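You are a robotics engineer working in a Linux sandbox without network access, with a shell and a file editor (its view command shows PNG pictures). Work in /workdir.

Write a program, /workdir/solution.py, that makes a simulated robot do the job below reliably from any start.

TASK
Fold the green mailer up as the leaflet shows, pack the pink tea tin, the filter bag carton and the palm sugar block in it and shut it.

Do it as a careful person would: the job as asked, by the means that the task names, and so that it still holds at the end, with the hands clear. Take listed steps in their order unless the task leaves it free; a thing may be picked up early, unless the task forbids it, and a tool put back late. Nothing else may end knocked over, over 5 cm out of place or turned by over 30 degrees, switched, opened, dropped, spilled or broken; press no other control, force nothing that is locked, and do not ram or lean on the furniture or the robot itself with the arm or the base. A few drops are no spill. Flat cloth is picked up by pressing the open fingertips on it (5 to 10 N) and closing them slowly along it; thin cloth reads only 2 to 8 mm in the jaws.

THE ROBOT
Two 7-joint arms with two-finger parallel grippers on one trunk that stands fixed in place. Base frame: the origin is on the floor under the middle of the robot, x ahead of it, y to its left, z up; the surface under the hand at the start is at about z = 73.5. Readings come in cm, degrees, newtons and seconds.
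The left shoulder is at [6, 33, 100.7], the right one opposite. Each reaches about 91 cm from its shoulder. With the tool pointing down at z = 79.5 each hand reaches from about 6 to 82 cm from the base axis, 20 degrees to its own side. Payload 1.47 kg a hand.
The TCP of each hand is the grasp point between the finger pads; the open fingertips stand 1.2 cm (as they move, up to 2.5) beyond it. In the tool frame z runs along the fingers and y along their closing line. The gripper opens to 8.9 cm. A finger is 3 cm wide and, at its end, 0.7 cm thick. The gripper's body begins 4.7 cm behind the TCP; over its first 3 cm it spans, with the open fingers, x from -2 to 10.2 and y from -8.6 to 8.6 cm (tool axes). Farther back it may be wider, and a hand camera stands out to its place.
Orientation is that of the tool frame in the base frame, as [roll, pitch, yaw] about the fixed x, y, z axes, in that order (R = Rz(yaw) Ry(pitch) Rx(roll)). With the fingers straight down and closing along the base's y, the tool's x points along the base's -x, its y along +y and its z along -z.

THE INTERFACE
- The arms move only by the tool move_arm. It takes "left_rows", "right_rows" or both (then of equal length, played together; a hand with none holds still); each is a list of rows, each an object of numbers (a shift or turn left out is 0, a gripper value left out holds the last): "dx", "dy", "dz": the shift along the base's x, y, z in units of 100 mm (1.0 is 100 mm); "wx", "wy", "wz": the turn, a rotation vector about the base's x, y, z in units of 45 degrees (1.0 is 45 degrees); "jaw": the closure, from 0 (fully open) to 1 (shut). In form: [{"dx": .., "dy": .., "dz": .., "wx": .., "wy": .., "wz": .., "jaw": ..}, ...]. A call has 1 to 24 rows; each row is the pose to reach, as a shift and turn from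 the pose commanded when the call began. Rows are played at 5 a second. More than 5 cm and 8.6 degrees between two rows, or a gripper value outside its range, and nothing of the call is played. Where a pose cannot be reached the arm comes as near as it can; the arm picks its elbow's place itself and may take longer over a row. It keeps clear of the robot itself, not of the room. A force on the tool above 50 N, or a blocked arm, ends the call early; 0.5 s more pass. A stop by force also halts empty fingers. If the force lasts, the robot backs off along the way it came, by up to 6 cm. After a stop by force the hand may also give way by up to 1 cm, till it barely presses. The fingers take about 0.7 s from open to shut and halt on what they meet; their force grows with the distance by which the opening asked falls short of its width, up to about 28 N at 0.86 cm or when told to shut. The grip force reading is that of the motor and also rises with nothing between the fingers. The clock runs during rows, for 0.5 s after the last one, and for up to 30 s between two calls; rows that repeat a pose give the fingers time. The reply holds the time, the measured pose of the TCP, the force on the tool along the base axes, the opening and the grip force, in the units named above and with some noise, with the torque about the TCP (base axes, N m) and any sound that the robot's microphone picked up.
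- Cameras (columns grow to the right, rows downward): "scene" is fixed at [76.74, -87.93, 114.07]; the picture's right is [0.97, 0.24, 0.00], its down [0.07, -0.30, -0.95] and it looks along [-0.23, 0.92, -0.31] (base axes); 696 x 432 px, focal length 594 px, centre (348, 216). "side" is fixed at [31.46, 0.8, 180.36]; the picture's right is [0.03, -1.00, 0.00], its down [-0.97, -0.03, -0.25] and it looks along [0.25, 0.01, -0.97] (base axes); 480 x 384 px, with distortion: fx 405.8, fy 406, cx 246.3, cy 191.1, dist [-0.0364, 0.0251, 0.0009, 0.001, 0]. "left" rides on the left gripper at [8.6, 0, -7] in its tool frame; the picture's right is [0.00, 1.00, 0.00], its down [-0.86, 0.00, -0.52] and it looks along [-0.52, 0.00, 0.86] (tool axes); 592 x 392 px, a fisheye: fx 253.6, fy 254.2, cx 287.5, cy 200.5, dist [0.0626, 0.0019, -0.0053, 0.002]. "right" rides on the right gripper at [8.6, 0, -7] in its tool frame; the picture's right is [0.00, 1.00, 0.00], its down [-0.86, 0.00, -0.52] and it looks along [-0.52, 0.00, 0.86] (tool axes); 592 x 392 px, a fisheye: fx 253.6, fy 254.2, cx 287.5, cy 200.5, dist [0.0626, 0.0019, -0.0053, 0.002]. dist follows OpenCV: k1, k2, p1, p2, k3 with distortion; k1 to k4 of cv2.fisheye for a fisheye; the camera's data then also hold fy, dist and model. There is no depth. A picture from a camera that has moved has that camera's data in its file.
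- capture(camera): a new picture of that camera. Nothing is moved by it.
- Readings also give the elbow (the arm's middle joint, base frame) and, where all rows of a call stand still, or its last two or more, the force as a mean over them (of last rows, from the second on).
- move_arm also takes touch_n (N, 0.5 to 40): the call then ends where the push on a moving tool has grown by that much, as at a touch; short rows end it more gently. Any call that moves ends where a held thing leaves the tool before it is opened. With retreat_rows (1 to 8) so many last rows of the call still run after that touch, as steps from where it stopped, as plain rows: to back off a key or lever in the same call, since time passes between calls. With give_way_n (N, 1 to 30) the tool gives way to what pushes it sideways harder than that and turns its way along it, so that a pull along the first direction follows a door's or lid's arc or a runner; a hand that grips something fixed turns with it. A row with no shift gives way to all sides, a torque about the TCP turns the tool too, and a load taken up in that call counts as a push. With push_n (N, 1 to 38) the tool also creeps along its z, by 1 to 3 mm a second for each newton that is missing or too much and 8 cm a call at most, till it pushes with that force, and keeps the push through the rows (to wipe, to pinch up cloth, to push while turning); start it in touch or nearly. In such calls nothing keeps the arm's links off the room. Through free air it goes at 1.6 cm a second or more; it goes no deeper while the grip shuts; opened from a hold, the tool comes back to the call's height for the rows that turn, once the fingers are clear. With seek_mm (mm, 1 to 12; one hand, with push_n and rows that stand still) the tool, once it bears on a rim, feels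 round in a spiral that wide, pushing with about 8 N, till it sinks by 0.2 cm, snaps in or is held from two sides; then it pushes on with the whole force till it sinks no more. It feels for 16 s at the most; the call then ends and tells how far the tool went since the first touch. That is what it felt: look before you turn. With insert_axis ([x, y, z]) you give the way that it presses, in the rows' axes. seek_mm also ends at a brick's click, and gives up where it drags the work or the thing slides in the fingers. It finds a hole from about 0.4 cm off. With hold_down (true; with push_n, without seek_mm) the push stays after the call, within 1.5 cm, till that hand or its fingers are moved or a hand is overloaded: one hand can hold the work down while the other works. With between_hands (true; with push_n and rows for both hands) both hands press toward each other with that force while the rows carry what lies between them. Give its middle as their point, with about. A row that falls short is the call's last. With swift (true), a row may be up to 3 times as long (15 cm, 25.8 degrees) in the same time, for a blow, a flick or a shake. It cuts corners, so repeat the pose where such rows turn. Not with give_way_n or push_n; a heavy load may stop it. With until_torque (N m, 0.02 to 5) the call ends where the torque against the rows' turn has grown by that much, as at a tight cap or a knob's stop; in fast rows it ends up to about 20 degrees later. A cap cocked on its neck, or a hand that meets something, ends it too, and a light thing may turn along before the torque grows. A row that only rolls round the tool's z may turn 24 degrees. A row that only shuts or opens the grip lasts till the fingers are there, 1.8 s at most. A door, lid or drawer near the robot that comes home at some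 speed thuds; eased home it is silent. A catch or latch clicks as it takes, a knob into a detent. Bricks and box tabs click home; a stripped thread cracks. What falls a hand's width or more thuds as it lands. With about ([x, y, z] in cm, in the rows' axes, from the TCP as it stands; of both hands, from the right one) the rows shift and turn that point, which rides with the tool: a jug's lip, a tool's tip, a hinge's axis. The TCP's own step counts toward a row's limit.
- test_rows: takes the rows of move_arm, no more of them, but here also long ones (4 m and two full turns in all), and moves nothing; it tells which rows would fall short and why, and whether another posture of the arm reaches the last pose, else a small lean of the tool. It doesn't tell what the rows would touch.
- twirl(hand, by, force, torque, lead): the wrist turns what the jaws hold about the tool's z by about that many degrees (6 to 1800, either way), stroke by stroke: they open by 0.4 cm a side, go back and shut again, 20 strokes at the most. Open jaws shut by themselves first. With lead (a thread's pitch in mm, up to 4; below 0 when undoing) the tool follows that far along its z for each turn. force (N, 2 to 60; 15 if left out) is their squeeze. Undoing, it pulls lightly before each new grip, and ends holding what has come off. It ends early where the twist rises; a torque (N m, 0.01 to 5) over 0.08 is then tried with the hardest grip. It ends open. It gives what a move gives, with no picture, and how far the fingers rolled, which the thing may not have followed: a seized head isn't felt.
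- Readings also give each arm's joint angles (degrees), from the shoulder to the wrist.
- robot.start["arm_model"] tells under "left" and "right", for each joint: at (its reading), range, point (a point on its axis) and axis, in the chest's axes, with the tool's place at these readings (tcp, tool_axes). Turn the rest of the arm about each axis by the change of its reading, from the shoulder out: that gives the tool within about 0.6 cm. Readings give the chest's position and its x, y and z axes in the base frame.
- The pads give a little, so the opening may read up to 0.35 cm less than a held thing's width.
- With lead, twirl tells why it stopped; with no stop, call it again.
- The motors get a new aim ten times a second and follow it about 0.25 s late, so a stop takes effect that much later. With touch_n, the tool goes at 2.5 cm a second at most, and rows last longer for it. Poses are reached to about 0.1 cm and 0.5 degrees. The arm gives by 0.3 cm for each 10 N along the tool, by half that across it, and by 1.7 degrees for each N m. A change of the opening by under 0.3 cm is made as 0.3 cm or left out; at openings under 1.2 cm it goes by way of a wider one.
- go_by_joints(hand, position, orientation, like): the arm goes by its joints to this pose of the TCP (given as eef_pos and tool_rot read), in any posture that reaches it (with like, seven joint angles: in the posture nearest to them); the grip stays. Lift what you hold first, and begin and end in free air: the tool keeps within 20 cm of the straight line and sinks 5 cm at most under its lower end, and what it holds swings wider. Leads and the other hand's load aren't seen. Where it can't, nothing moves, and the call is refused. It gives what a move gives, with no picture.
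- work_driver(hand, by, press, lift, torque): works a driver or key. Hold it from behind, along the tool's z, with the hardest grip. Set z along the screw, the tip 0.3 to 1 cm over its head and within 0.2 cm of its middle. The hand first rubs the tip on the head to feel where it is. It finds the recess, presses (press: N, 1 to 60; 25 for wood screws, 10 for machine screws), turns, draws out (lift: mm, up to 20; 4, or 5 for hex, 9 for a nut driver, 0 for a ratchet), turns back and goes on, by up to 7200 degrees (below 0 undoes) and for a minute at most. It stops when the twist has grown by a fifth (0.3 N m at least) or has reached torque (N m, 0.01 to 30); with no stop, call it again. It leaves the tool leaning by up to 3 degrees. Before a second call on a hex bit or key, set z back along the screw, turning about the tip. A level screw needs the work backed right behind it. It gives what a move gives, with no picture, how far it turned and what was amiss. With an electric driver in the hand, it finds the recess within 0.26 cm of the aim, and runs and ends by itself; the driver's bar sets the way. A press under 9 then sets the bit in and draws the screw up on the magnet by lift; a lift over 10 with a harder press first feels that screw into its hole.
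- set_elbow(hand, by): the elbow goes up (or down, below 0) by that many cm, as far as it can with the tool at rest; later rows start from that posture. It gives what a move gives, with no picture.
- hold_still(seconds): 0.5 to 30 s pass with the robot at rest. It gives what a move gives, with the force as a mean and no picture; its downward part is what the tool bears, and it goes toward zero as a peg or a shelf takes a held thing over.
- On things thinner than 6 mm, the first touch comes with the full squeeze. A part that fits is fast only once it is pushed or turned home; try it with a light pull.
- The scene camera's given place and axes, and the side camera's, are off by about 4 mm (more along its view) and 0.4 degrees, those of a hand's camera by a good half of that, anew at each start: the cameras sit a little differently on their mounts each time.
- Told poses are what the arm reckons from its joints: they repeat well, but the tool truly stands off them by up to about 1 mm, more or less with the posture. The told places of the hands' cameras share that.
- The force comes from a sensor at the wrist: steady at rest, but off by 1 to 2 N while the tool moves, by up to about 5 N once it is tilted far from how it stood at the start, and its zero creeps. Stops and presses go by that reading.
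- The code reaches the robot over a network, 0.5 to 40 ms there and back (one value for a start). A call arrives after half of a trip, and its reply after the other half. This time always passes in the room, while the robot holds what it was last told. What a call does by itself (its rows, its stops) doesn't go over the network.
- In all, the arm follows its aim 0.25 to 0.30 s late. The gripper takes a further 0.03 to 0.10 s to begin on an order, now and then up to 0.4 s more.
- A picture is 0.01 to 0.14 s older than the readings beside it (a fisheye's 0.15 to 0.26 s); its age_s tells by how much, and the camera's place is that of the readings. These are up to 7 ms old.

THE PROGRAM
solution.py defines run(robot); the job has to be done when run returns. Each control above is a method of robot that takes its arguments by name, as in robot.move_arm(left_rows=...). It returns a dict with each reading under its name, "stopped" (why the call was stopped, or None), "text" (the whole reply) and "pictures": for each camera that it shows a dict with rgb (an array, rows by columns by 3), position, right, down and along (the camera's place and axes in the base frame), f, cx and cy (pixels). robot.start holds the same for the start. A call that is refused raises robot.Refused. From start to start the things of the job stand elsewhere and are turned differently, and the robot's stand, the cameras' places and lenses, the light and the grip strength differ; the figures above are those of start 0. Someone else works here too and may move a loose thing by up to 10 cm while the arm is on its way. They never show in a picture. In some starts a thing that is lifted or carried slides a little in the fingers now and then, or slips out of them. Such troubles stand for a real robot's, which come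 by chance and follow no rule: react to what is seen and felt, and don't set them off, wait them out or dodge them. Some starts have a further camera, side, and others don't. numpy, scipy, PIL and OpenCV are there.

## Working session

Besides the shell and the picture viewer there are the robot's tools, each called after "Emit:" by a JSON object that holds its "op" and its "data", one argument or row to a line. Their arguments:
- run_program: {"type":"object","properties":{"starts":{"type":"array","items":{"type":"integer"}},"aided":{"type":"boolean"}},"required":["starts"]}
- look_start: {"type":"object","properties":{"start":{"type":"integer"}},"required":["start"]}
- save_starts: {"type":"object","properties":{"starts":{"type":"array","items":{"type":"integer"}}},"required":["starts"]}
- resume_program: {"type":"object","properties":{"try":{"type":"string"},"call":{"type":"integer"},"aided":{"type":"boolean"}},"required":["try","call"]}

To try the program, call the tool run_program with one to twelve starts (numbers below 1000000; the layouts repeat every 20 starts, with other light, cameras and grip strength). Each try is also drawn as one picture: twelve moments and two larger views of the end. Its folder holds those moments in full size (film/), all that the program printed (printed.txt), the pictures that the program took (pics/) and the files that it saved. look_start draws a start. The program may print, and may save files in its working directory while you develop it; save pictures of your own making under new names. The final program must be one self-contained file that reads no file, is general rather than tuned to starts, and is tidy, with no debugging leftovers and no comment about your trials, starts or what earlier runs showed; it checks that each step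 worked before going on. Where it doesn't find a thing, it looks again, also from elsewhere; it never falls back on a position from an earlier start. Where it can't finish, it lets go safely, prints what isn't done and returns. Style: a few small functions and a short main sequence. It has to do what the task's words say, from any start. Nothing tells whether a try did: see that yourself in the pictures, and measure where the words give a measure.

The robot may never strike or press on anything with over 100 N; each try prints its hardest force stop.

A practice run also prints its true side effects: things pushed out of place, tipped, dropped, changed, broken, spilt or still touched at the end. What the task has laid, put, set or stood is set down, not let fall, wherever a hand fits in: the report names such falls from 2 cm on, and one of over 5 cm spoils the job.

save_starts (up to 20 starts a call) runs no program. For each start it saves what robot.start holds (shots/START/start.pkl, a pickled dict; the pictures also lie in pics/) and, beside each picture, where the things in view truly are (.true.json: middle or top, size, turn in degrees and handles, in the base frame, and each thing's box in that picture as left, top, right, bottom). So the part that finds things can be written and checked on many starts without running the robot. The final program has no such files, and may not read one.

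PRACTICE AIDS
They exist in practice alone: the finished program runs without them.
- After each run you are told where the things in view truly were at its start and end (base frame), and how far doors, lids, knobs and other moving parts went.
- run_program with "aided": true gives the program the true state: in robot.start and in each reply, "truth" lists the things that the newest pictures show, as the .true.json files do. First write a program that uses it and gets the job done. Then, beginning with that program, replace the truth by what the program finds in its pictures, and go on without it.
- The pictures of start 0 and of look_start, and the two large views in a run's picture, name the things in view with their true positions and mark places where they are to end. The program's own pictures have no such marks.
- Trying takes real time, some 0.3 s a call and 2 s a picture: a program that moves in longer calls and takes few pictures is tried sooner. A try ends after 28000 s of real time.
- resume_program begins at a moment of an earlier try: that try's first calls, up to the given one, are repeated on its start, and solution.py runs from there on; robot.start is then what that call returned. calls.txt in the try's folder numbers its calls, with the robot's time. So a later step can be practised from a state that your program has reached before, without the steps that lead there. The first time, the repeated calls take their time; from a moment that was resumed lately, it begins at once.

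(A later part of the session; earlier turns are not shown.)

```bash
cd /workdir; wc -l src/*.py; cat src/a_geom.py; cat src/e_walls.py
```

```text
  106 src/a_geom.py
  181 src/b_see.py
  264 src/c_arms.py
  109 src/d_cage.py
  251 src/e_walls.py
  222 src/f_pack.py
   80 src/g_lid.py
   41 src/h_main.py
 1254 total
"""Folds a die-cut mailer, packs three goods in it and shuts it, with two arms and their hand cameras.

Lengths are in cm and angles in degrees. A frame is [x, y, yaw, z]. The mailer's frame lies under the middle of its
base, with u along the front wall and v toward the lid. A hand's pose is [u, v, z, heading, lean_u, lean_v, gap]:
the point between the fingertips, the side its camera is on, where the wrist leans to, and the opening of the jaws.
"""
import contextlib
import re

import cv2
import numpy as np
from scipy.spatial.transform import Rotation

HANDS = ('left', 'right')
TABLE = 73.5
OPEN = 8.9
CARD = 0.3
BOARD = 0.9
GOODS = {
    'palm sugar block': dict(size=(6, 4, 1.8), looks=dict(white=(5.25, 3.1, 0), wood=(6, 4, 1.8)),
                             across=1, slot=(-3.0, 0.3), home=((-5.7, -0.5), (-5.5, 1.2))),
    'pink tea tin': dict(size=(7.5, 5, 2), looks=dict(white=(6.55, 3.85, 0), pink=(7.4, 4.9, 2)),
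                         across=0, slot=(1.25, 0.3), home=((0.9, 2.95), (2.5, 3.5))),
    'filter bag carton': dict(size=(7, 4.8, 1.8), looks=dict(white=(7, 4.75, 1.8), bright=(7, 4.8, 0)),
                              across=0, slot=(1.4, -2.3), home=((0.7, -3), (2.5, -1.5)))}


# ---------------------------------------------------------------- geometry

def sin(angle):
    return np.sin(np.radians(angle))


def cos(angle):
    return np.cos(np.radians(angle))


def wrap(angle):
    return (angle + 180) % 360 - 180


def bearing(vector):
    return np.degrees(np.arctan2(vector[1], vector[0]))


def turned(points, angle):
    return np.asarray(points, float)[..., :2] @ [[cos(angle), sin(angle)], [-sin(angle), cos(angle)]]


def placed(points, frame):
    """Points of a frame, in the robot's base frame."""
    return np.c_[turned(points, frame[2]) + frame[:2], points[:, 2] + frame[3]]


def dense(corners, spacing=0.8):
    """Evenly spread points along a closed outline."""
    corners = np.array(corners, float)
    return np.vstack([np.linspace(a, b, int(np.linalg.norm(b - a) / spacing) + 1, endpoint=False)
                      for a, b in zip(corners, np.roll(corners, -1, 0))])


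def outward(outline):
    """The outward normals of a closed outline, as long as the spacing of its points."""
    normal = turned(np.roll(outline, -1, 0) - np.roll(outline, 1, 0), 90) / 2
    return normal * np.sign((normal * outline).sum())


def die_cut():
    """The panels of the flat mailer, parents first: name -> (parent, point on its crease, way out, outline, its normals)."""
    def both(half):
        return half + [(-u, v) for u, v in half[::-1]]
    panels = {
        'base': (None, (0, 0), 0, both([(9.3, -5.9), (9.3, 5.9)])),
        'front': ('base', (0, -5.9), -90, both([(0.6, -11.3), (1.3, -12.2), (9, -12.2), (9, -5.9)])),
        'back': ('base', (0, 5.9), 90, both([(9, 5.9), (9, 12.2)])),
        'lid': ('back', (0, 12.2), 90, both([(8.2, 12.2), (8.2, 23.67)])),
        'tuck': ('lid', (0, 23.67), 90, both([(7.7, 23.67), (7.7, 27.5), (7.1, 28.7), (6, 29.3)]))}
    ear = [(9, 6.1), (13.9, 6.1), (14.3, 6.6), (14.3, 10.4), (12, 11.75), (9, 12)]
    wing = [(8.2, 12.4), (9.5, 12.7), (11, 13.7), (12.5, 15.4), (13.6, 17.3), (13.6, 21), (8.2, 22.85)]
    for side, hand in zip((-1, 1), HANDS):
        for name, parent, outline in (
                ('front ear', 'front', [(u, -v) for u, v in ear]), ('back ear', 'back', ear), ('wing', 'lid', wing),
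                ('outer', 'base', [(9.3, -5.9), (15.63, -5.9), (15.63, 5.9), (9.3, 5.9)]),
                ('top', f'{hand} outer', [(15.63, -5.5), (16.3, -5.5), (16.3, 5.5), (15.63, 5.5)]),
                ('inner', f'{hand} top', [(16.3, -5.5), (22.4, -5.2), (22.4, 5.2), (16.3, 5.5)])):
            panels[f'{hand} {name}'] = (parent, (side * outline[0][0], 0), 90 - 90 * side, np.array(outline) * [side, 1])
    return {name: (*panel[:3], dense(panel[3]), outward(dense(panel[3]))) for name, panel in panels.items()}


PANELS = die_cut()


def mailer(state, eye):
    """The outline of each panel as the eye sees it, for a state that holds the frame and the folds."""
    frame = state['frame']
    faces, poses = [], {None: (Rotation.from_euler('z', frame[2], degrees=True).as_matrix(), np.r_[frame[:2], frame[3] + CARD / 2])}
    for name, (parent, crease, out, outline, rim) in PANELS.items():
        axes, origin = poses[parent]
        fold = cv2.Rodrigues(np.array([sin(out), -cos(out), 0]) * np.radians(state.get(name, 0)))[0]
        axes, origin = poses[name] = axes @ fold, origin + axes @ (np.eye(3) - fold)[:, :2] @ crease
        sight = (eye - origin) @ axes
        edge_shown = np.tanh(((sight[:2] - outline) * rim).sum(1))
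        faces.append(origin + np.c_[outline, -edge_shown * np.tanh(sight[2]) * CARD / 2] @ axes.T)
    return faces


# ---------------------------------------------------------------- front and back wall

def stand_by(job, left, right, unsure=()):
    """Raises both hands, brings them over the given places (u, v, heading) and looks at the mailer."""
    places, job.unsure = dict(zip(HANDS, (left, right))), unsure
    job.rise(*HANDS)
    for hand in sorted(HANDS, key=lambda hand: np.linalg.norm(job.at(hand)[:2] - places[other(hand)][:2])):
        job.enter(hand, *places[hand])
    job.locate(*HANDS, unsure=unsure)


def presser(u, v, heading):
    """Open fingers on flat card, leaning away so that the other hand has room."""
    return np.r_[u, v, CARD + 1.55 * sin(25), heading, turned([25, 0], heading), OPEN]


def under(crease, heading, angle, radius, lean):
    """The closed fingers bearing from outside on a wall that stands at an angle."""
    out = turned([1, 0], heading)
    return np.r_[crease + out * (radius * cos(angle) + 0.15 * sin(angle) + 1.55 * cos(lean)),
                 0.15 + radius * sin(angle) - 0.15 * cos(angle) - 1.55 * sin(lean), heading, out * lean, 0]


def lean_on_edge(job, hand, point, heading, force, gap=0):
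    """Feels the table beside an edge of the flat card, then presses the fingers' side against the edge."""
    out = turned([1, 0], heading)
    pose = np.r_[point + out * 2.5, 4, heading, 0, 0, gap]
    job.go(hand, pose, but(pose, z=0.6))
    job.go(hand, but(pose, z=-0.6), step=0.2, touch_n=2)
    floor = job.at(hand)[2]
    job.go(hand, *[but(pose, z=floor + 0.12)] * 2)
    if job.go(hand, np.r_[point + out * 0.5, floor + 0.12, pose[3:]], step=0.15, touch_n=2):
        raise Trouble('the edge of the card is not felt')
    pose = np.r_[job.at(hand)[:2] + out * 0.1, floor - 0.03, pose[3:]]
    job.go(hand, pose)
    missing = force
    for _ in range(5):
        pose[:2] -= out * missing / 13
        job.go(hand, pose, pose, pose, step=0.4)
        missing = force - job.force(hand)[:2] @ out
        if missing < 0.07 * force:
            break
    return pose


def check_folds(job, names, least, held=False):
    """Makes sure that the panels are seen folded by at least that angle."""
    job.locate(*HANDS, unsure=names, held=held)
    for name in names:
        if job.seen[name] < least:
            raise Trouble(f'the {name} panel is not folded')


def check_flaps(job, folds, held=False):
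    """Makes sure that flaps no longer stick out. Their exact angles do not show against the green behind them."""
    job.folds.update(folds)
    check_folds(job, list(folds), 12, held)
    job.folds.update(folds)


def raise_front(job):
    """Lifts the front wall's edge by friction, gets under it and bends it well past upright, as it springs back."""
    if job.folds.get('front', 0) < 20:
        line_up(job)
    stand_by(job, (-2.5, 14, 90), (-2.5, -16, -90), unsure=['front'])
    job.move({'left': [[-2.5, 6, 12, 90, 0, 25, OPEN]], 'right': [[-2.5, -17, 14, -90, 0, 0, 0]]})
    job.hold('left', presser(-2.5, 2.7, 90), 25)
    job.confirm('right')
    if job.seen['front'] < 20:
        pose, angles = lean_on_edge(job, 'right', np.array([-2.5, -12.2]), -90, 15.5), np.arange(4, 69, 4)
        ease = np.interp(angles, [20, 45, 70], [0, 0.2, 0.5])
        job.go('right', *[but(pose, dv=6.3 * (1 - cos(a)) - e, dz=6.3 * sin(a) + 0.05 - 0.7 * e) for a, e in zip(angles, ease)])
        job.go('right', but(job.aim('right'), dv=-1.2, dz=0.7), but(job.aim('right'), dv=-6), step=1)
        job.folds['front'] = 33
        check_folds(job, ['front'], 18, held=True)
    arc = [under(np.array([-2.5, -5.9]), -90, a, np.interp(a, [90, 130], [4.3, 5.2]), 25)
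           for a in (*np.linspace(25, 140, 11), 146, 152, 157, 135, 120, 105, 97, 90, 83, 70)]
    job.go('right', but(arc[0], dv=-3.5), *arc[:14])
    job.wait(6)
    job.go('right', *arc[14:], but(arc[-1], dv=-3, dz=6))
    job.unhold('left')
    job.folds.update({'front': 90, 'left front ear': -20, 'right front ear': -20})
    job.rise(*HANDS)
    check_folds(job, ['front'], 80)


def pry_lid(job):
    """Lifts the tuck's edge a little by friction with one finger, then slips the other finger under it as a ramp."""
    pose = but(lean_on_edge(job, 'left', np.array([-3.2, 29.5]), 96, 5, gap=3), dv=-0.3, dz=3.7)
    job.go('left', pose, step=0.6)
    corner = pose[:3] + [*turned([-1.55, 2.1], 96), 0]
    dipped = swung(pose, [0, 20, 0], corner)
    ramp = swung(dipped, [-30, 0, 0], corner)
    job.go('left', dipped, ramp, swung(ramp, -10 * np.array([0, sin(30), cos(30)]), corner), turn=5)


def raise_back(job):
    """Does the same with the back wall, which is lifted by way of the lid."""
    slide(job, wall_place(job))
    stand_by(job, (-5, 28, 96), (-18, -2, 180), unsure=['back'])
    job.move({'left': [[-3.5, 34, 14, 96, 0, 0, 3]], 'right': [but(presser(-17.5, 0, 180), dz=9)]})
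    job.confirm(*HANDS)
    job.hold('right', presser(-17.5, 0, 180), 22)
    job.confirm('left')
    job.folds.setdefault('lid', 0)
    crease = np.array([-3, 5.9])
    arc = [under(crease, 90, a, np.interp(a, [10, 50, 90, 105, 118, 130], [22.4, 21, 21, 15, 9, 5.2]), np.interp(a, [60, 100], [35, 25]))
           for a in (5.5, *range(10, 91, 10), 97, 105, 112, 118, 124, 130, 138, 144, 150, 155, 160)]
    if job.seen['back'] + 0.7 * job.seen.get('lid', 0) < 8:
        pry_lid(job)
    else:
        job.go('left', but(arc[0], dv=4, dz=5), but(arc[0], dv=3.5), arc[0])
    job.go('left', *arc[1:3])
    job.folds.update(back=12, lid=10)
    check_folds(job, ['back'], 6, held=True)
    job.go('left', *arc[3:])
    job.wait(6)
    arc = [under(crease, 90, a, 5.2, 30) for a in (140, 128, 116, 108, 101, 95, 90, 85, 80)]
    job.go('left', *arc, but(arc[-1], dv=6, dz=6))
    job.unhold('right')
    job.folds.update({'back': 89, 'lid': 0, 'left back ear': -20, 'right back ear': -20})
    job.rise(*HANDS)
    check_folds(job, ['back'], 80)


# ---------------------------------------------------------------- side walls

BACK_EAR = [(19, 2, 10, 40, 0), (18, 11, 5, 40, 7), (13.6, 11, 1.7, 40, 7), (13.6, 6.9, 1.7, 40, 7), (13.5, 5, 1.7, 39, 0),
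            (12.9, 3.4, 1.8, 37, -8), (10.8, 2.3, 2.3, 36, -17), (8, 2.8, 2.8, 26, -18), (6.4, 3.8, 3, 20, -20), (6.1, 4.3, 3, 18, -22)]
BACK_EAR_OUT = [(6.6, 3.5, 3, 20, -20), (8, 2.6, 3, 22, -18), (9.8, 2.2, 3, 22, -18), (11.5, 2, 3, 22, -16), (12.5, 0, 8, 20, -8)]
FRONT_EAR = [(13.6, -10.8, 8, 8, 0)] + [(u, v, 2.3, 8, 0) for u, v in (
    (13.6, -10.8), (14, -6.5), (13.6, -4), (12.2, -2.4), (9.6, -1.9), (7.8, -2.2), (6.8, -2.9))]
FRONT_EAR_OUT = [(7.8, -2.2, 2.3, 8, 0), (9.6, -1.9, 2.3, 8, 0), (11.5, -1.9, 2.3, 8, 0), (13, -2, 8, 8, 0)]
ROLL_OVER = [(19.9, 4.8, 25, -15), (18.2, 7, 20, -20), (15.2, 9, 12, -25), (12, 10, 5), (9.8, 9.9, 3), (7.7, 9.6), (6, 8.9), (4.9, 8.3)]
ROLL_ASTRIDE = [(5.5, 8.2, 2.2), (6.5, 8.2, 4.4), (7.4, 8.2, 6.2), (8.05, 8.1, 7.2), (8.05, 7, 7.2)]
ROLL_DOWN = [(8, 6.2, 6.8), (7.45, 5.8, 5.2), (7.5, 4.6, 4.9), (7.5, 3.2, 4.8), (7.5, 1.8, 4.7)]


def grip_front(job, hand, pose):
    """Takes the upright front wall between the jaws."""
    pose = but(pose, gap=4)
    job.go(hand, but(pose, z=12, dv=-1), but(pose, z=9, dv=-1))
    job.confirm(*HANDS)
    job.go(hand, but(pose, z=7.5, dv=-1), but(pose, dv=-0.6), but(pose, gap=0), but(pose, gap=0))
    job.sync(hand)


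def let_go(job, hand):
    job.sync(hand)
    pose = but(job.at(hand), gap=3.5)
    job.go(hand, pose, pose, but(pose, z=10))


def steady(job, hand):
    """Holds the mailer by its front wall, leaning out of the other hand's way."""
    grip_front(job, hand, sided(hand, [4, -6, 3.2, 0, 25, 0, 0]))
    job.locate(*HANDS, held=True)


def slide(job, goal):
    """Slides the mailer by its front wall: away from the board first, then round, then home."""
    if is_at(job, goal):
        return
    overview(job)
    job.enter('left', -3, -8, 0)
    grip_front(job, 'left', [-3, -6, 3.2, 0, 0, 0, 0])
    held, start = but(job.at('left'), dz=0.1), job.frame
    aside = np.r_[start[0], max(start[1], goal[1]), goal[2] + wrap(start[2] - goal[2]), start[3]]
    frames = [*np.linspace(aside, np.r_[min(start[0], goal[0]), aside[1], goal[2:]], 12), goal]
    job.go('left', *[job.within(frame, held) for frame in frames], step=2.5)
    job.frame = goal
    let_go(job, 'left')


def side_place(job):
    """Where the sides are rolled: lid away from the robot, the right flap clear of the board."""
    room = job.room
    return np.array([max(min(48, room['far'] - 18), room['near'] + 8), max(room['board'] + 28, 15), -90, job.frame[3]])


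def fold_ear(job, hand, way_in, way_out):
    """Sweeps an ear round, well past square, with the closed fingers low, where the wall behind it does not give."""
    way_in, way_out = ([[u, v, z, 0, *lean, 0] for u, v, z, *lean in way] for way in (way_in, way_out))
    job.work(hand, *way_in[:3])
    job.work(hand, *way_in[3:], step=2.5)
    job.wait(4)
    job.work(hand, *way_out, step=2)


def right_back_wall(job, hand):
    """Pushes the back wall upright again, from behind the wing, so that its ear lies low enough for the roll."""
    arc = [[12, 5.9 + 14 * cos(a) + 1.7 / sin(a), 14 * sin(a), 90, 45, 0, 0] for a in (62, 70, 78, 84, 89, 93, 93, 91, 88, 85, 81, 77)]
    job.work(hand, [19, 0, 12, 90, 45, 0, 0], but(arc[0], du=7), *arc, but(arc[-1], du=7), [21, 0, 12, 45, 30, 0, 0])


def on_side(u, z, lean_u=0, lean_v=-28, gap=0):
    """A pose at the middle of the right side wall, with the jaws across it and the wrist leaning away from the lid."""
    return np.array([u, 0, z, 90, lean_u, lean_v, gap])


def roll_side(job, hand):
    """Gets under the side flap while the other hand tips the box, and rolls it over the ears."""
    side, held = 1 if hand == 'right' else -1, job.aim(other(hand))
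    u, z = turned([held[0] + 9.3 * side, held[2]], 7.5 * side)
    over, beside, below, lifting = (sided(hand, on_side(*point, 30, -10)) for point in ((25.5, 7), (25, 1.3), (21.7, 1.4), (21.1, 2.6)))
    job.move({hand: [over, beside], other(hand): [held, but(held, u=u - 9.3 * side, z=z, dlean_u=-7.5 * side)]})
    job.go(hand, below, step=1.5)
    job.move({hand: [lifting], other(hand): [held]}, turn=3)
    job.work(hand, *[on_side(*point) for point in ROLL_OVER], step=1.5)
    job.work(hand, *[on_side(u, z, gap=gap) for u, z, gap in ROLL_ASTRIDE], step=0.6)
    job.folds.update({f'{hand} outer': 90, f'{hand} top': 70, f'{hand} inner': 109})
    if not job.work(hand, *[on_side(u, z, gap=gap) for u, z, gap in ROLL_DOWN], step=0.7, touch_n=25):
        raise Trouble('the inner wall does not go down')


def latch_side(job, hand):
    """Pinches the rolled wall and draws it down so that its tabs find their slots, then presses on its top until they click home."""
    job.heard, free = '', on_side(8.97, 1.8, gap=3)
    job.work(hand, *[on_side(min(9.575 - gap / 2, 9), 2, gap=gap) for gap in (4, 3.4, 2.8, 2.3, 1.8, 1.3, 0)], step=0.06)
    job.work(hand, on_side(9, 0.5), on_side(9, 0.5), step=0.1, touch_n=24)
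    job.work(hand, free, free, but(free, v=-1, z=9.5), on_side(8.6, 9), on_side(8.6, 7.7))
    job.work(hand, on_side(8.6, 6.1), on_side(8.6, 6.1), step=0.2, touch_n=26)
    job.work(hand, but(on_side(9, 10), v=-3))
    if 'click' not in job.heard:
        raise Trouble(f'the tabs of the {hand} wall did not click home')
    job.latched.update(dict.fromkeys(['front', 'back', *(f'{hand} {name}' for name in ('front ear', 'back ear', 'outer', 'top', 'inner'))], 90))


def take_sides(job, hand, place):
    """Brings the working hand over a place on its own side, and has the other one hold the front wall."""
    places = {hand: place, other(hand): (8, -7, 0)}
    stand_by(job, *[sided(h, [*places[h][:2], 0, places[h][2], 0, 0, 0])[[0, 1, 3]] for h in HANDS])
    steady(job, other(hand))


def close_side(job, hand):
    slide(job, side_place(job))
    take_sides(job, hand, (18, -4, 0))
    if f'{hand} outer' not in job.folds:
        ears = {f'{hand} front ear': 85, f'{hand} back ear': 85}
        fold_ear(job, hand, BACK_EAR, BACK_EAR_OUT)
        fold_ear(job, hand, FRONT_EAR, FRONT_EAR_OUT)
        if not job.latched:
            right_back_wall(job, hand)
        job.work(hand, [20, -4, 24, 0, 0, 0, 0])
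        check_flaps(job, ears, held=True)
    roll_side(job, hand)
    latch_side(job, hand)
    let_go(job, other(hand))
```

```bash
cd /workdir; cat src/c_arms.py; cat src/h_main.py
```

```text
# ---------------------------------------------------------------- moving

class Trouble(Exception):
    """A step cannot go on as planned."""


def closure(gap):
    """The jaw value for an opening, from the gripper's linkage."""
    jaws = np.linspace(1, 0, 51)
    return float(np.interp(gap, 1.8 + 7.093 * np.cos(0.85 * jaws) - 8.408 * np.sin(0.85 * jaws), jaws)) if gap > 0 else 1.0


def tip_reach(gap):
    """How far the fingertips stand beyond the TCP."""
    angle = 0.85 * closure(gap)
    return 1.2 + 3.5465 * np.sin(angle) + 4.2039 * (np.cos(angle) - 1)


def leaning(lean):
    return Rotation.from_rotvec([-lean[1], lean[0], 0], degrees=True)


def tcp_of(pose):
    turn = leaning(pose[4:6]) * Rotation.from_euler('xz', [180, pose[3]], degrees=True)
    return pose[:3] - turn.apply([0, 0, tip_reach(pose[6])]), turn


def pose_of(tcp, turn, gap):
    up = -turn.apply([0, 0, 1])
    lean = turned([np.degrees(np.arccos(min(up[2], 1))), 0], bearing(up))
    return np.r_[tcp - up * tip_reach(gap), bearing((leaning(lean).inv() * turn).apply([1, 0, 0])), lean, gap]


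def to_base(pose, frame):
    return np.r_[turned(pose[:2], frame[2]) + frame[:2], pose[2] + frame[3], pose[3] + frame[2], turned(pose[4:6], frame[2]), pose[6]]


def to_frame(pose, frame):
    return np.r_[turned(pose[:2] - frame[:2], -frame[2]), pose[2] - frame[3], pose[3] - frame[2], turned(pose[4:6], -frame[2]), pose[6]]


def but(pose, **changes):
    """The pose with entries set (z=..) or shifted (dz=..)."""
    pose, names = np.array(pose, float), ['u', 'v', 'z', 'heading', 'lean_u', 'lean_v', 'gap']
    for name, value in changes.items():
        if name in names:
            pose[names.index(name)] = value
        else:
            pose[names.index(name[1:])] += value
    return pose


def swung(pose, turn, about):
    """The pose turned about a point by a rotation vector."""
    tcp, axes = tcp_of(np.array(pose, float))
    swing = Rotation.from_rotvec(turn, degrees=True)
    return pose_of(swing.apply(tcp - about) + about, swing * axes, pose[6])


def sided(hand, pose):
    """A pose written for the mailer's right side, on that hand's own side."""
    pose = np.array(pose, float)
    return pose if hand == 'right' else pose * [-1, 1, 1, -1, -1, 1, 1] + [0, 0, 0, 180, 0, 0, 0]


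def other(hand):
    return HANDS[hand == 'left']


class Arms:
    """Moves the hands through poses that are given in the current frame."""

    def __init__(self, robot, frame):
        self.robot, self.frame, self.reply, self.heard = robot, frame, robot.start, ''
        self.shoulder = {hand: np.array(robot.start['chest position'][:2]) + [6, y] for hand, y in zip(HANDS, (33, -33))}
        self.gap = {hand: self.reply[hand + '_opening'] for hand in HANDS}
        self.aims, self.gripped, self.greys = {}, {}, {}
        self.sync(*HANDS)

    def call(self, name, **arguments):
        try:
            self.reply = {**self.reply, 'stopped': None, **getattr(self.robot, name)(**arguments)}
        except self.robot.Refused as refusal:
            raise Trouble(f'the robot refused a call: {refusal}')
        self.heard += self.reply['text']
        return self.reply

    def sync(self, *hands):
        """Takes the measured poses as those that further moves start from."""
        for hand in hands:
            self.aims[hand] = self.measured(hand)

    def measured(self, hand):
        turn = Rotation.from_euler('xyz', self.reply[hand + '_tool_rot'], degrees=True)
        pose = pose_of(np.array(self.reply[hand + '_eef_pos']), turn, self.gap[hand])
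        roll = self.reply[hand + '_joint angles'][6] * (1 if hand == 'left' else -1)
        near = bearing(pose[:2] - self.shoulder[hand]) + roll
        return but(pose, heading=near + wrap(pose[3] - near))

    def at(self, hand):
        return to_frame(self.measured(hand), self.frame)

    def aim(self, hand):
        return to_frame(self.aims[hand], self.frame)

    def within(self, frame, pose):
        """A pose of another frame, in the current one."""
        return to_frame(to_base(pose, frame), self.frame)

    def force(self, hand):
        force = self.reply[hand + '_force']
        return np.r_[turned(force, -self.frame[2]), force[2]]

    def waypoints(self, hand, path):
        """The path in the base frame, turning the way round in which the wrist stays within its range."""
        points = [self.aims[hand]]
        for pose in path:
            pose = to_base(np.array(pose, float), self.frame)
            near = points[-1][3] if abs(wrap(pose[3] - points[-1][3])) < 25 else bearing(pose[:2] - self.shoulder[hand])
            points.append(but(pose, heading=near + wrap(pose[3] - near)))
        return points

    def rows(self, hand, poses):
        start, start_turn = tcp_of(self.aims[hand])
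        rows = []
        for pose in poses:
            tcp, turn = tcp_of(pose)
            values = np.r_[(tcp - start) / 10, (turn * start_turn.inv()).as_rotvec(degrees=True) / 45]
            rows.append(dict(zip(('dx', 'dy', 'dz', 'wx', 'wy', 'wz'), values.tolist())))
            if pose[6] != self.gripped.get(hand):
                rows[-1]['jaw'], self.gripped[hand] = closure(pose[6]), None
        self.aims[hand], self.gap[hand] = poses[-1], poses[-1][6]
        return rows

    def move(self, paths, step=4.0, turn=8.0, **options):
        """Plays a path for each given hand, in step. Returns False if a touch ends it; other stops are trouble."""
        points = {hand: self.waypoints(hand, path) for hand, path in paths.items()}
        poses = {hand: [] for hand in paths}
        for i in range(1, max(map(len, points.values()))):
            legs = {hand: (p[min(i, len(p)) - 1], p[min(i, len(p) - 1)]) for hand, p in points.items()}
            count = max(max(np.linalg.norm((b - a)[:3]) / step, np.linalg.norm((b - a)[3:6]) / turn, abs(b - a)[6] / 2.3, 1) for a, b in legs.values())
            for hand, (a, b) in legs.items():
                poses[hand].extend(np.linspace(a, b, int(np.ceil(count - 1e-6)) + 1)[1:])
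        for first in range(0, len(poses[hand]), 24):
            reply = self.call('move_arm', **{hand + '_rows': self.rows(hand, poses[hand][first:first + 24]) for hand in paths}, **options)
            stop = reply['stopped'] or ''.join(re.findall('out of reach.*', reply['text']))
            if stop:
                row = first + int((re.findall(r'row (\d+)', stop) + [1])[0]) - 1
                self.gap.update({hand: poses[hand][row][6] for hand in paths})
            if stop or 'push_n' in options:
                self.sync(*paths)
            if 'left the tool' in stop:
                return self.move({hand: [to_frame(pose, self.frame) for pose in poses[hand][row:]] for hand in paths}, step, turn, **options)
            if reply['stopped'] and 'touch_n' in options:
                return False
            if stop:
                raise Trouble(f'a move fell short: {stop}')
        return True

    def go(self, hand, *path, **options):
        return self.move({hand: path}, **options)

    def work(self, hand, *path, **options):
        """Plays a path that is written for the mailer's right side, on the hand's own side."""
        return self.go(hand, *[sided(hand, pose) for pose in path], **options)

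    def wait(self, seconds):
        self.call('hold_still', seconds=seconds)

    def grip(self, hand):
        """Shuts the jaws with the arm at rest; returns the width of what they hold."""
        self.call('move_arm', **{hand + '_rows': [{'jaw': 1}] * 2})
        self.gap[hand] = self.gripped[hand] = self.reply[hand + '_opening']
        self.aims[hand] = but(pose_of(*tcp_of(self.aims[hand]), self.gap[hand]), heading=self.aims[hand][3])
        return self.gap[hand]

    def reachable(self, hand, pose):
        """The pose, drawn toward the shoulder as far as the arm's length asks."""
        pose = to_base(np.array(pose, float), self.frame)
        wrist = pose[:2] + 27 * sin(pose[4:6]) - self.shoulder[hand]
        pose[:2] -= wrist * max(1 - np.sqrt(70 ** 2 - (pose[2] - self.frame[3]) ** 2) / np.linalg.norm(wrist), 0)
        return to_frame(pose, self.frame)

    def rise(self, *hands, z=28):
        """Lifts the hands, at first straight up."""
        self.sync(*hands)
        paths = {hand: [self.reachable(hand, but(self.at(hand), z=height)) for height in (max(self.at(hand)[2], 8), z)]
                 for hand in hands if self.at(hand)[2] < z - 1}
        if paths:
            self.move(paths)

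    def enter(self, hand, u, v, heading, z=28):
        """Brings the raised hand upright over a place, with the arm in its plain elbow-up posture."""
        pose = to_base(self.reachable(hand, [u, v, z, heading, 0, 0, self.gap[hand]]), self.frame)
        tcp, turn = tcp_of(pose)
        sign, out = -1 if hand == 'left' else 1, bearing(pose[:2] - self.shoulder[hand])
        self.call('go_by_joints', hand=hand, position=tcp.tolist(), orientation=turn.as_euler('xyz', degrees=True).tolist(),
                  like=[sign * out, 0, 0, 110, 0, 75, float(-sign * wrap(pose[3] - out))])
        self.sync(hand)

    def hold(self, hand, pose, force):
        """Presses down at a pose and keeps the press while the other hand works."""
        self.go(hand, but(pose, dz=3), but(pose, dz=0.5))
        self.go(hand, *[self.aim(hand)] * 3, push_n=force, hold_down=True, insert_axis=[0, 0, -1])

    def unhold(self, hand):
        self.sync(hand)
        self.go(hand, but(self.at(hand), dz=2), step=1)

    def view(self, hand):
        picture = self.call('capture', camera=hand)['pictures'][hand]
        if hand not in self.greys:
            self.greys[hand] = table_colour(picture)
        (tcp, turn), gap = tcp_of(self.measured(hand)), self.reply[hand + '_opening']
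        finger = np.array([(x, gap / 2 + y, tip_reach(gap) + z) for x in (-1.8, 1.8) for y, z in ((-0.2, 0.2), (0.9, 0.2), (-0.7, -6), (4.5, -6))])
        return View(hand, picture, self.greys[hand], [tcp + turn.apply(finger * [1, side, 1]) for side in (-1, 1)])


class Job(Arms):
    """The arms, with what is known of the cameras, the table and the mailer."""

    def __init__(self, robot):
        super().__init__(robot, np.array([50, 15, 0, TABLE]))
        self.mounts = {hand: np.zeros(6) for hand in HANDS}
        self.play = {hand: np.full(6, 0.25) for hand in HANDS}
        self.folds, self.latched, self.seen, self.room = {}, {}, {}, {}
        self.views, self.unsure, self.carried = [], (), 0

    def state(self, **changes):
        return {**self.mounts, **self.folds, **self.latched, 'frame': self.frame, **changes}

    def guess_fold(self, name, state):
        self.folds[name] = max(range(0, 94, 3), key=lambda angle: coverage(self.views, {**state, name: angle}))

    def locate(self, *hands, unsure=(), anywhere=False, held=False):
        """Finds the mailer in new pictures and measures its folds; returns how far it was from where it was thought to be."""
        self.views = views = [self.view(hand) for hand in hands]
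        for name in unsure:
            self.guess_fold(name, self.state())
        spread = {'frame': np.array([0.2, 0.2, 1, 0] if held else [1, 1, 3, 0]), **self.play,
                  **{name: 5 if 'ear' in name else 2 for name in self.folds if name not in self.latched}}
        seen, share = fit(views, 'card', mailer, self.state(), spread)
        if not held:
            turn = 96 if self.folds else 176
            rough = rough_frame(views, self.state(), *((36, range(-turn, turn + 1, 8)) if anywhere else (12, range(-30, 31, 6))))
            rival, rival_share = fit(views, 'card', mailer, self.state(frame=rough), spread)
            if coverage(views, rival) > coverage(views, seen) + 0.02 * abs(coverage(views, seen)):
                seen, share = rival, rival_share
        for name in unsure:
            self.guess_fold(name, seen)
            seen, share = fit(views, 'card', mailer, self.state(frame=seen['frame']), {**spread, name: 6})
            self.folds[name] = seen[name]
        if share < 0.5:
            raise Trouble('the mailer is not seen')
        shift = seen['frame'] - self.frame
        self.frame, self.seen = np.r_[seen['frame'][:2], wrap(seen['frame'][2]), seen['frame'][3]], seen
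        return np.linalg.norm(shift[:2]) + abs(wrap(shift[2])) / 4

    def confirm(self, *hands):
        """A last look before touching."""
        if self.locate(*hands) > 2:
            raise Trouble('the mailer has been moved')


# ---------------------------------------------------------------- the job

def back_off(job):
    """Sets a held good down, lets go of the mailer and lifts both hands clear."""
    job.sync(*HANDS)
    if holds_good(job):
        lay_aside(job)
    job.carried = 0
    job.move({hand: [but(job.at(hand), gap=max(job.reply[hand + '_opening'], 3.5))] * 2 for hand in HANDS})
    try:
        job.rise(*HANDS)
    except Trouble:
        for hand in HANDS:
            job.enter(hand, *job.at(hand)[[0, 1, 3]])


def attempt(job, step, *details):
    """Does a step; after trouble it backs off, looks for the mailer anew and tries again."""
    for count in range(8):
        try:
            if count:
                overview(job, (0, -8, 8)[(count - 1) % 3], job.unsure)
            step(job, *details)
            return True
        except Trouble as trouble:
            print(f'{step.__name__}: {trouble}')
        with contextlib.suppress(Trouble):
            back_off(job)
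    return False


def run(robot):
    job = Job(robot)
    steps = [('find the mailer', survey), ('line the blank up', calibrate), ('raise the front wall', raise_front), ('raise the back wall', raise_back),
             *[(f'close the {hand} side', close_side, hand) for hand in HANDS], *[(f'pack the {name}', pack, name) for name in GOODS],
             ('make room for the lid', make_room), ('crease the tuck', crease_tuck), *[(f'fold the {hand} wing', fold_wing, hand) for hand in HANDS[::-1]], ('shut the lid', shut)]
    for done, (_, *step) in enumerate(steps):
        if not attempt(job, *step):
            print('Not done:', ', '.join(step[0] for step in steps[done:]))
            return
    print('The mailer is folded, packed and shut.')
```

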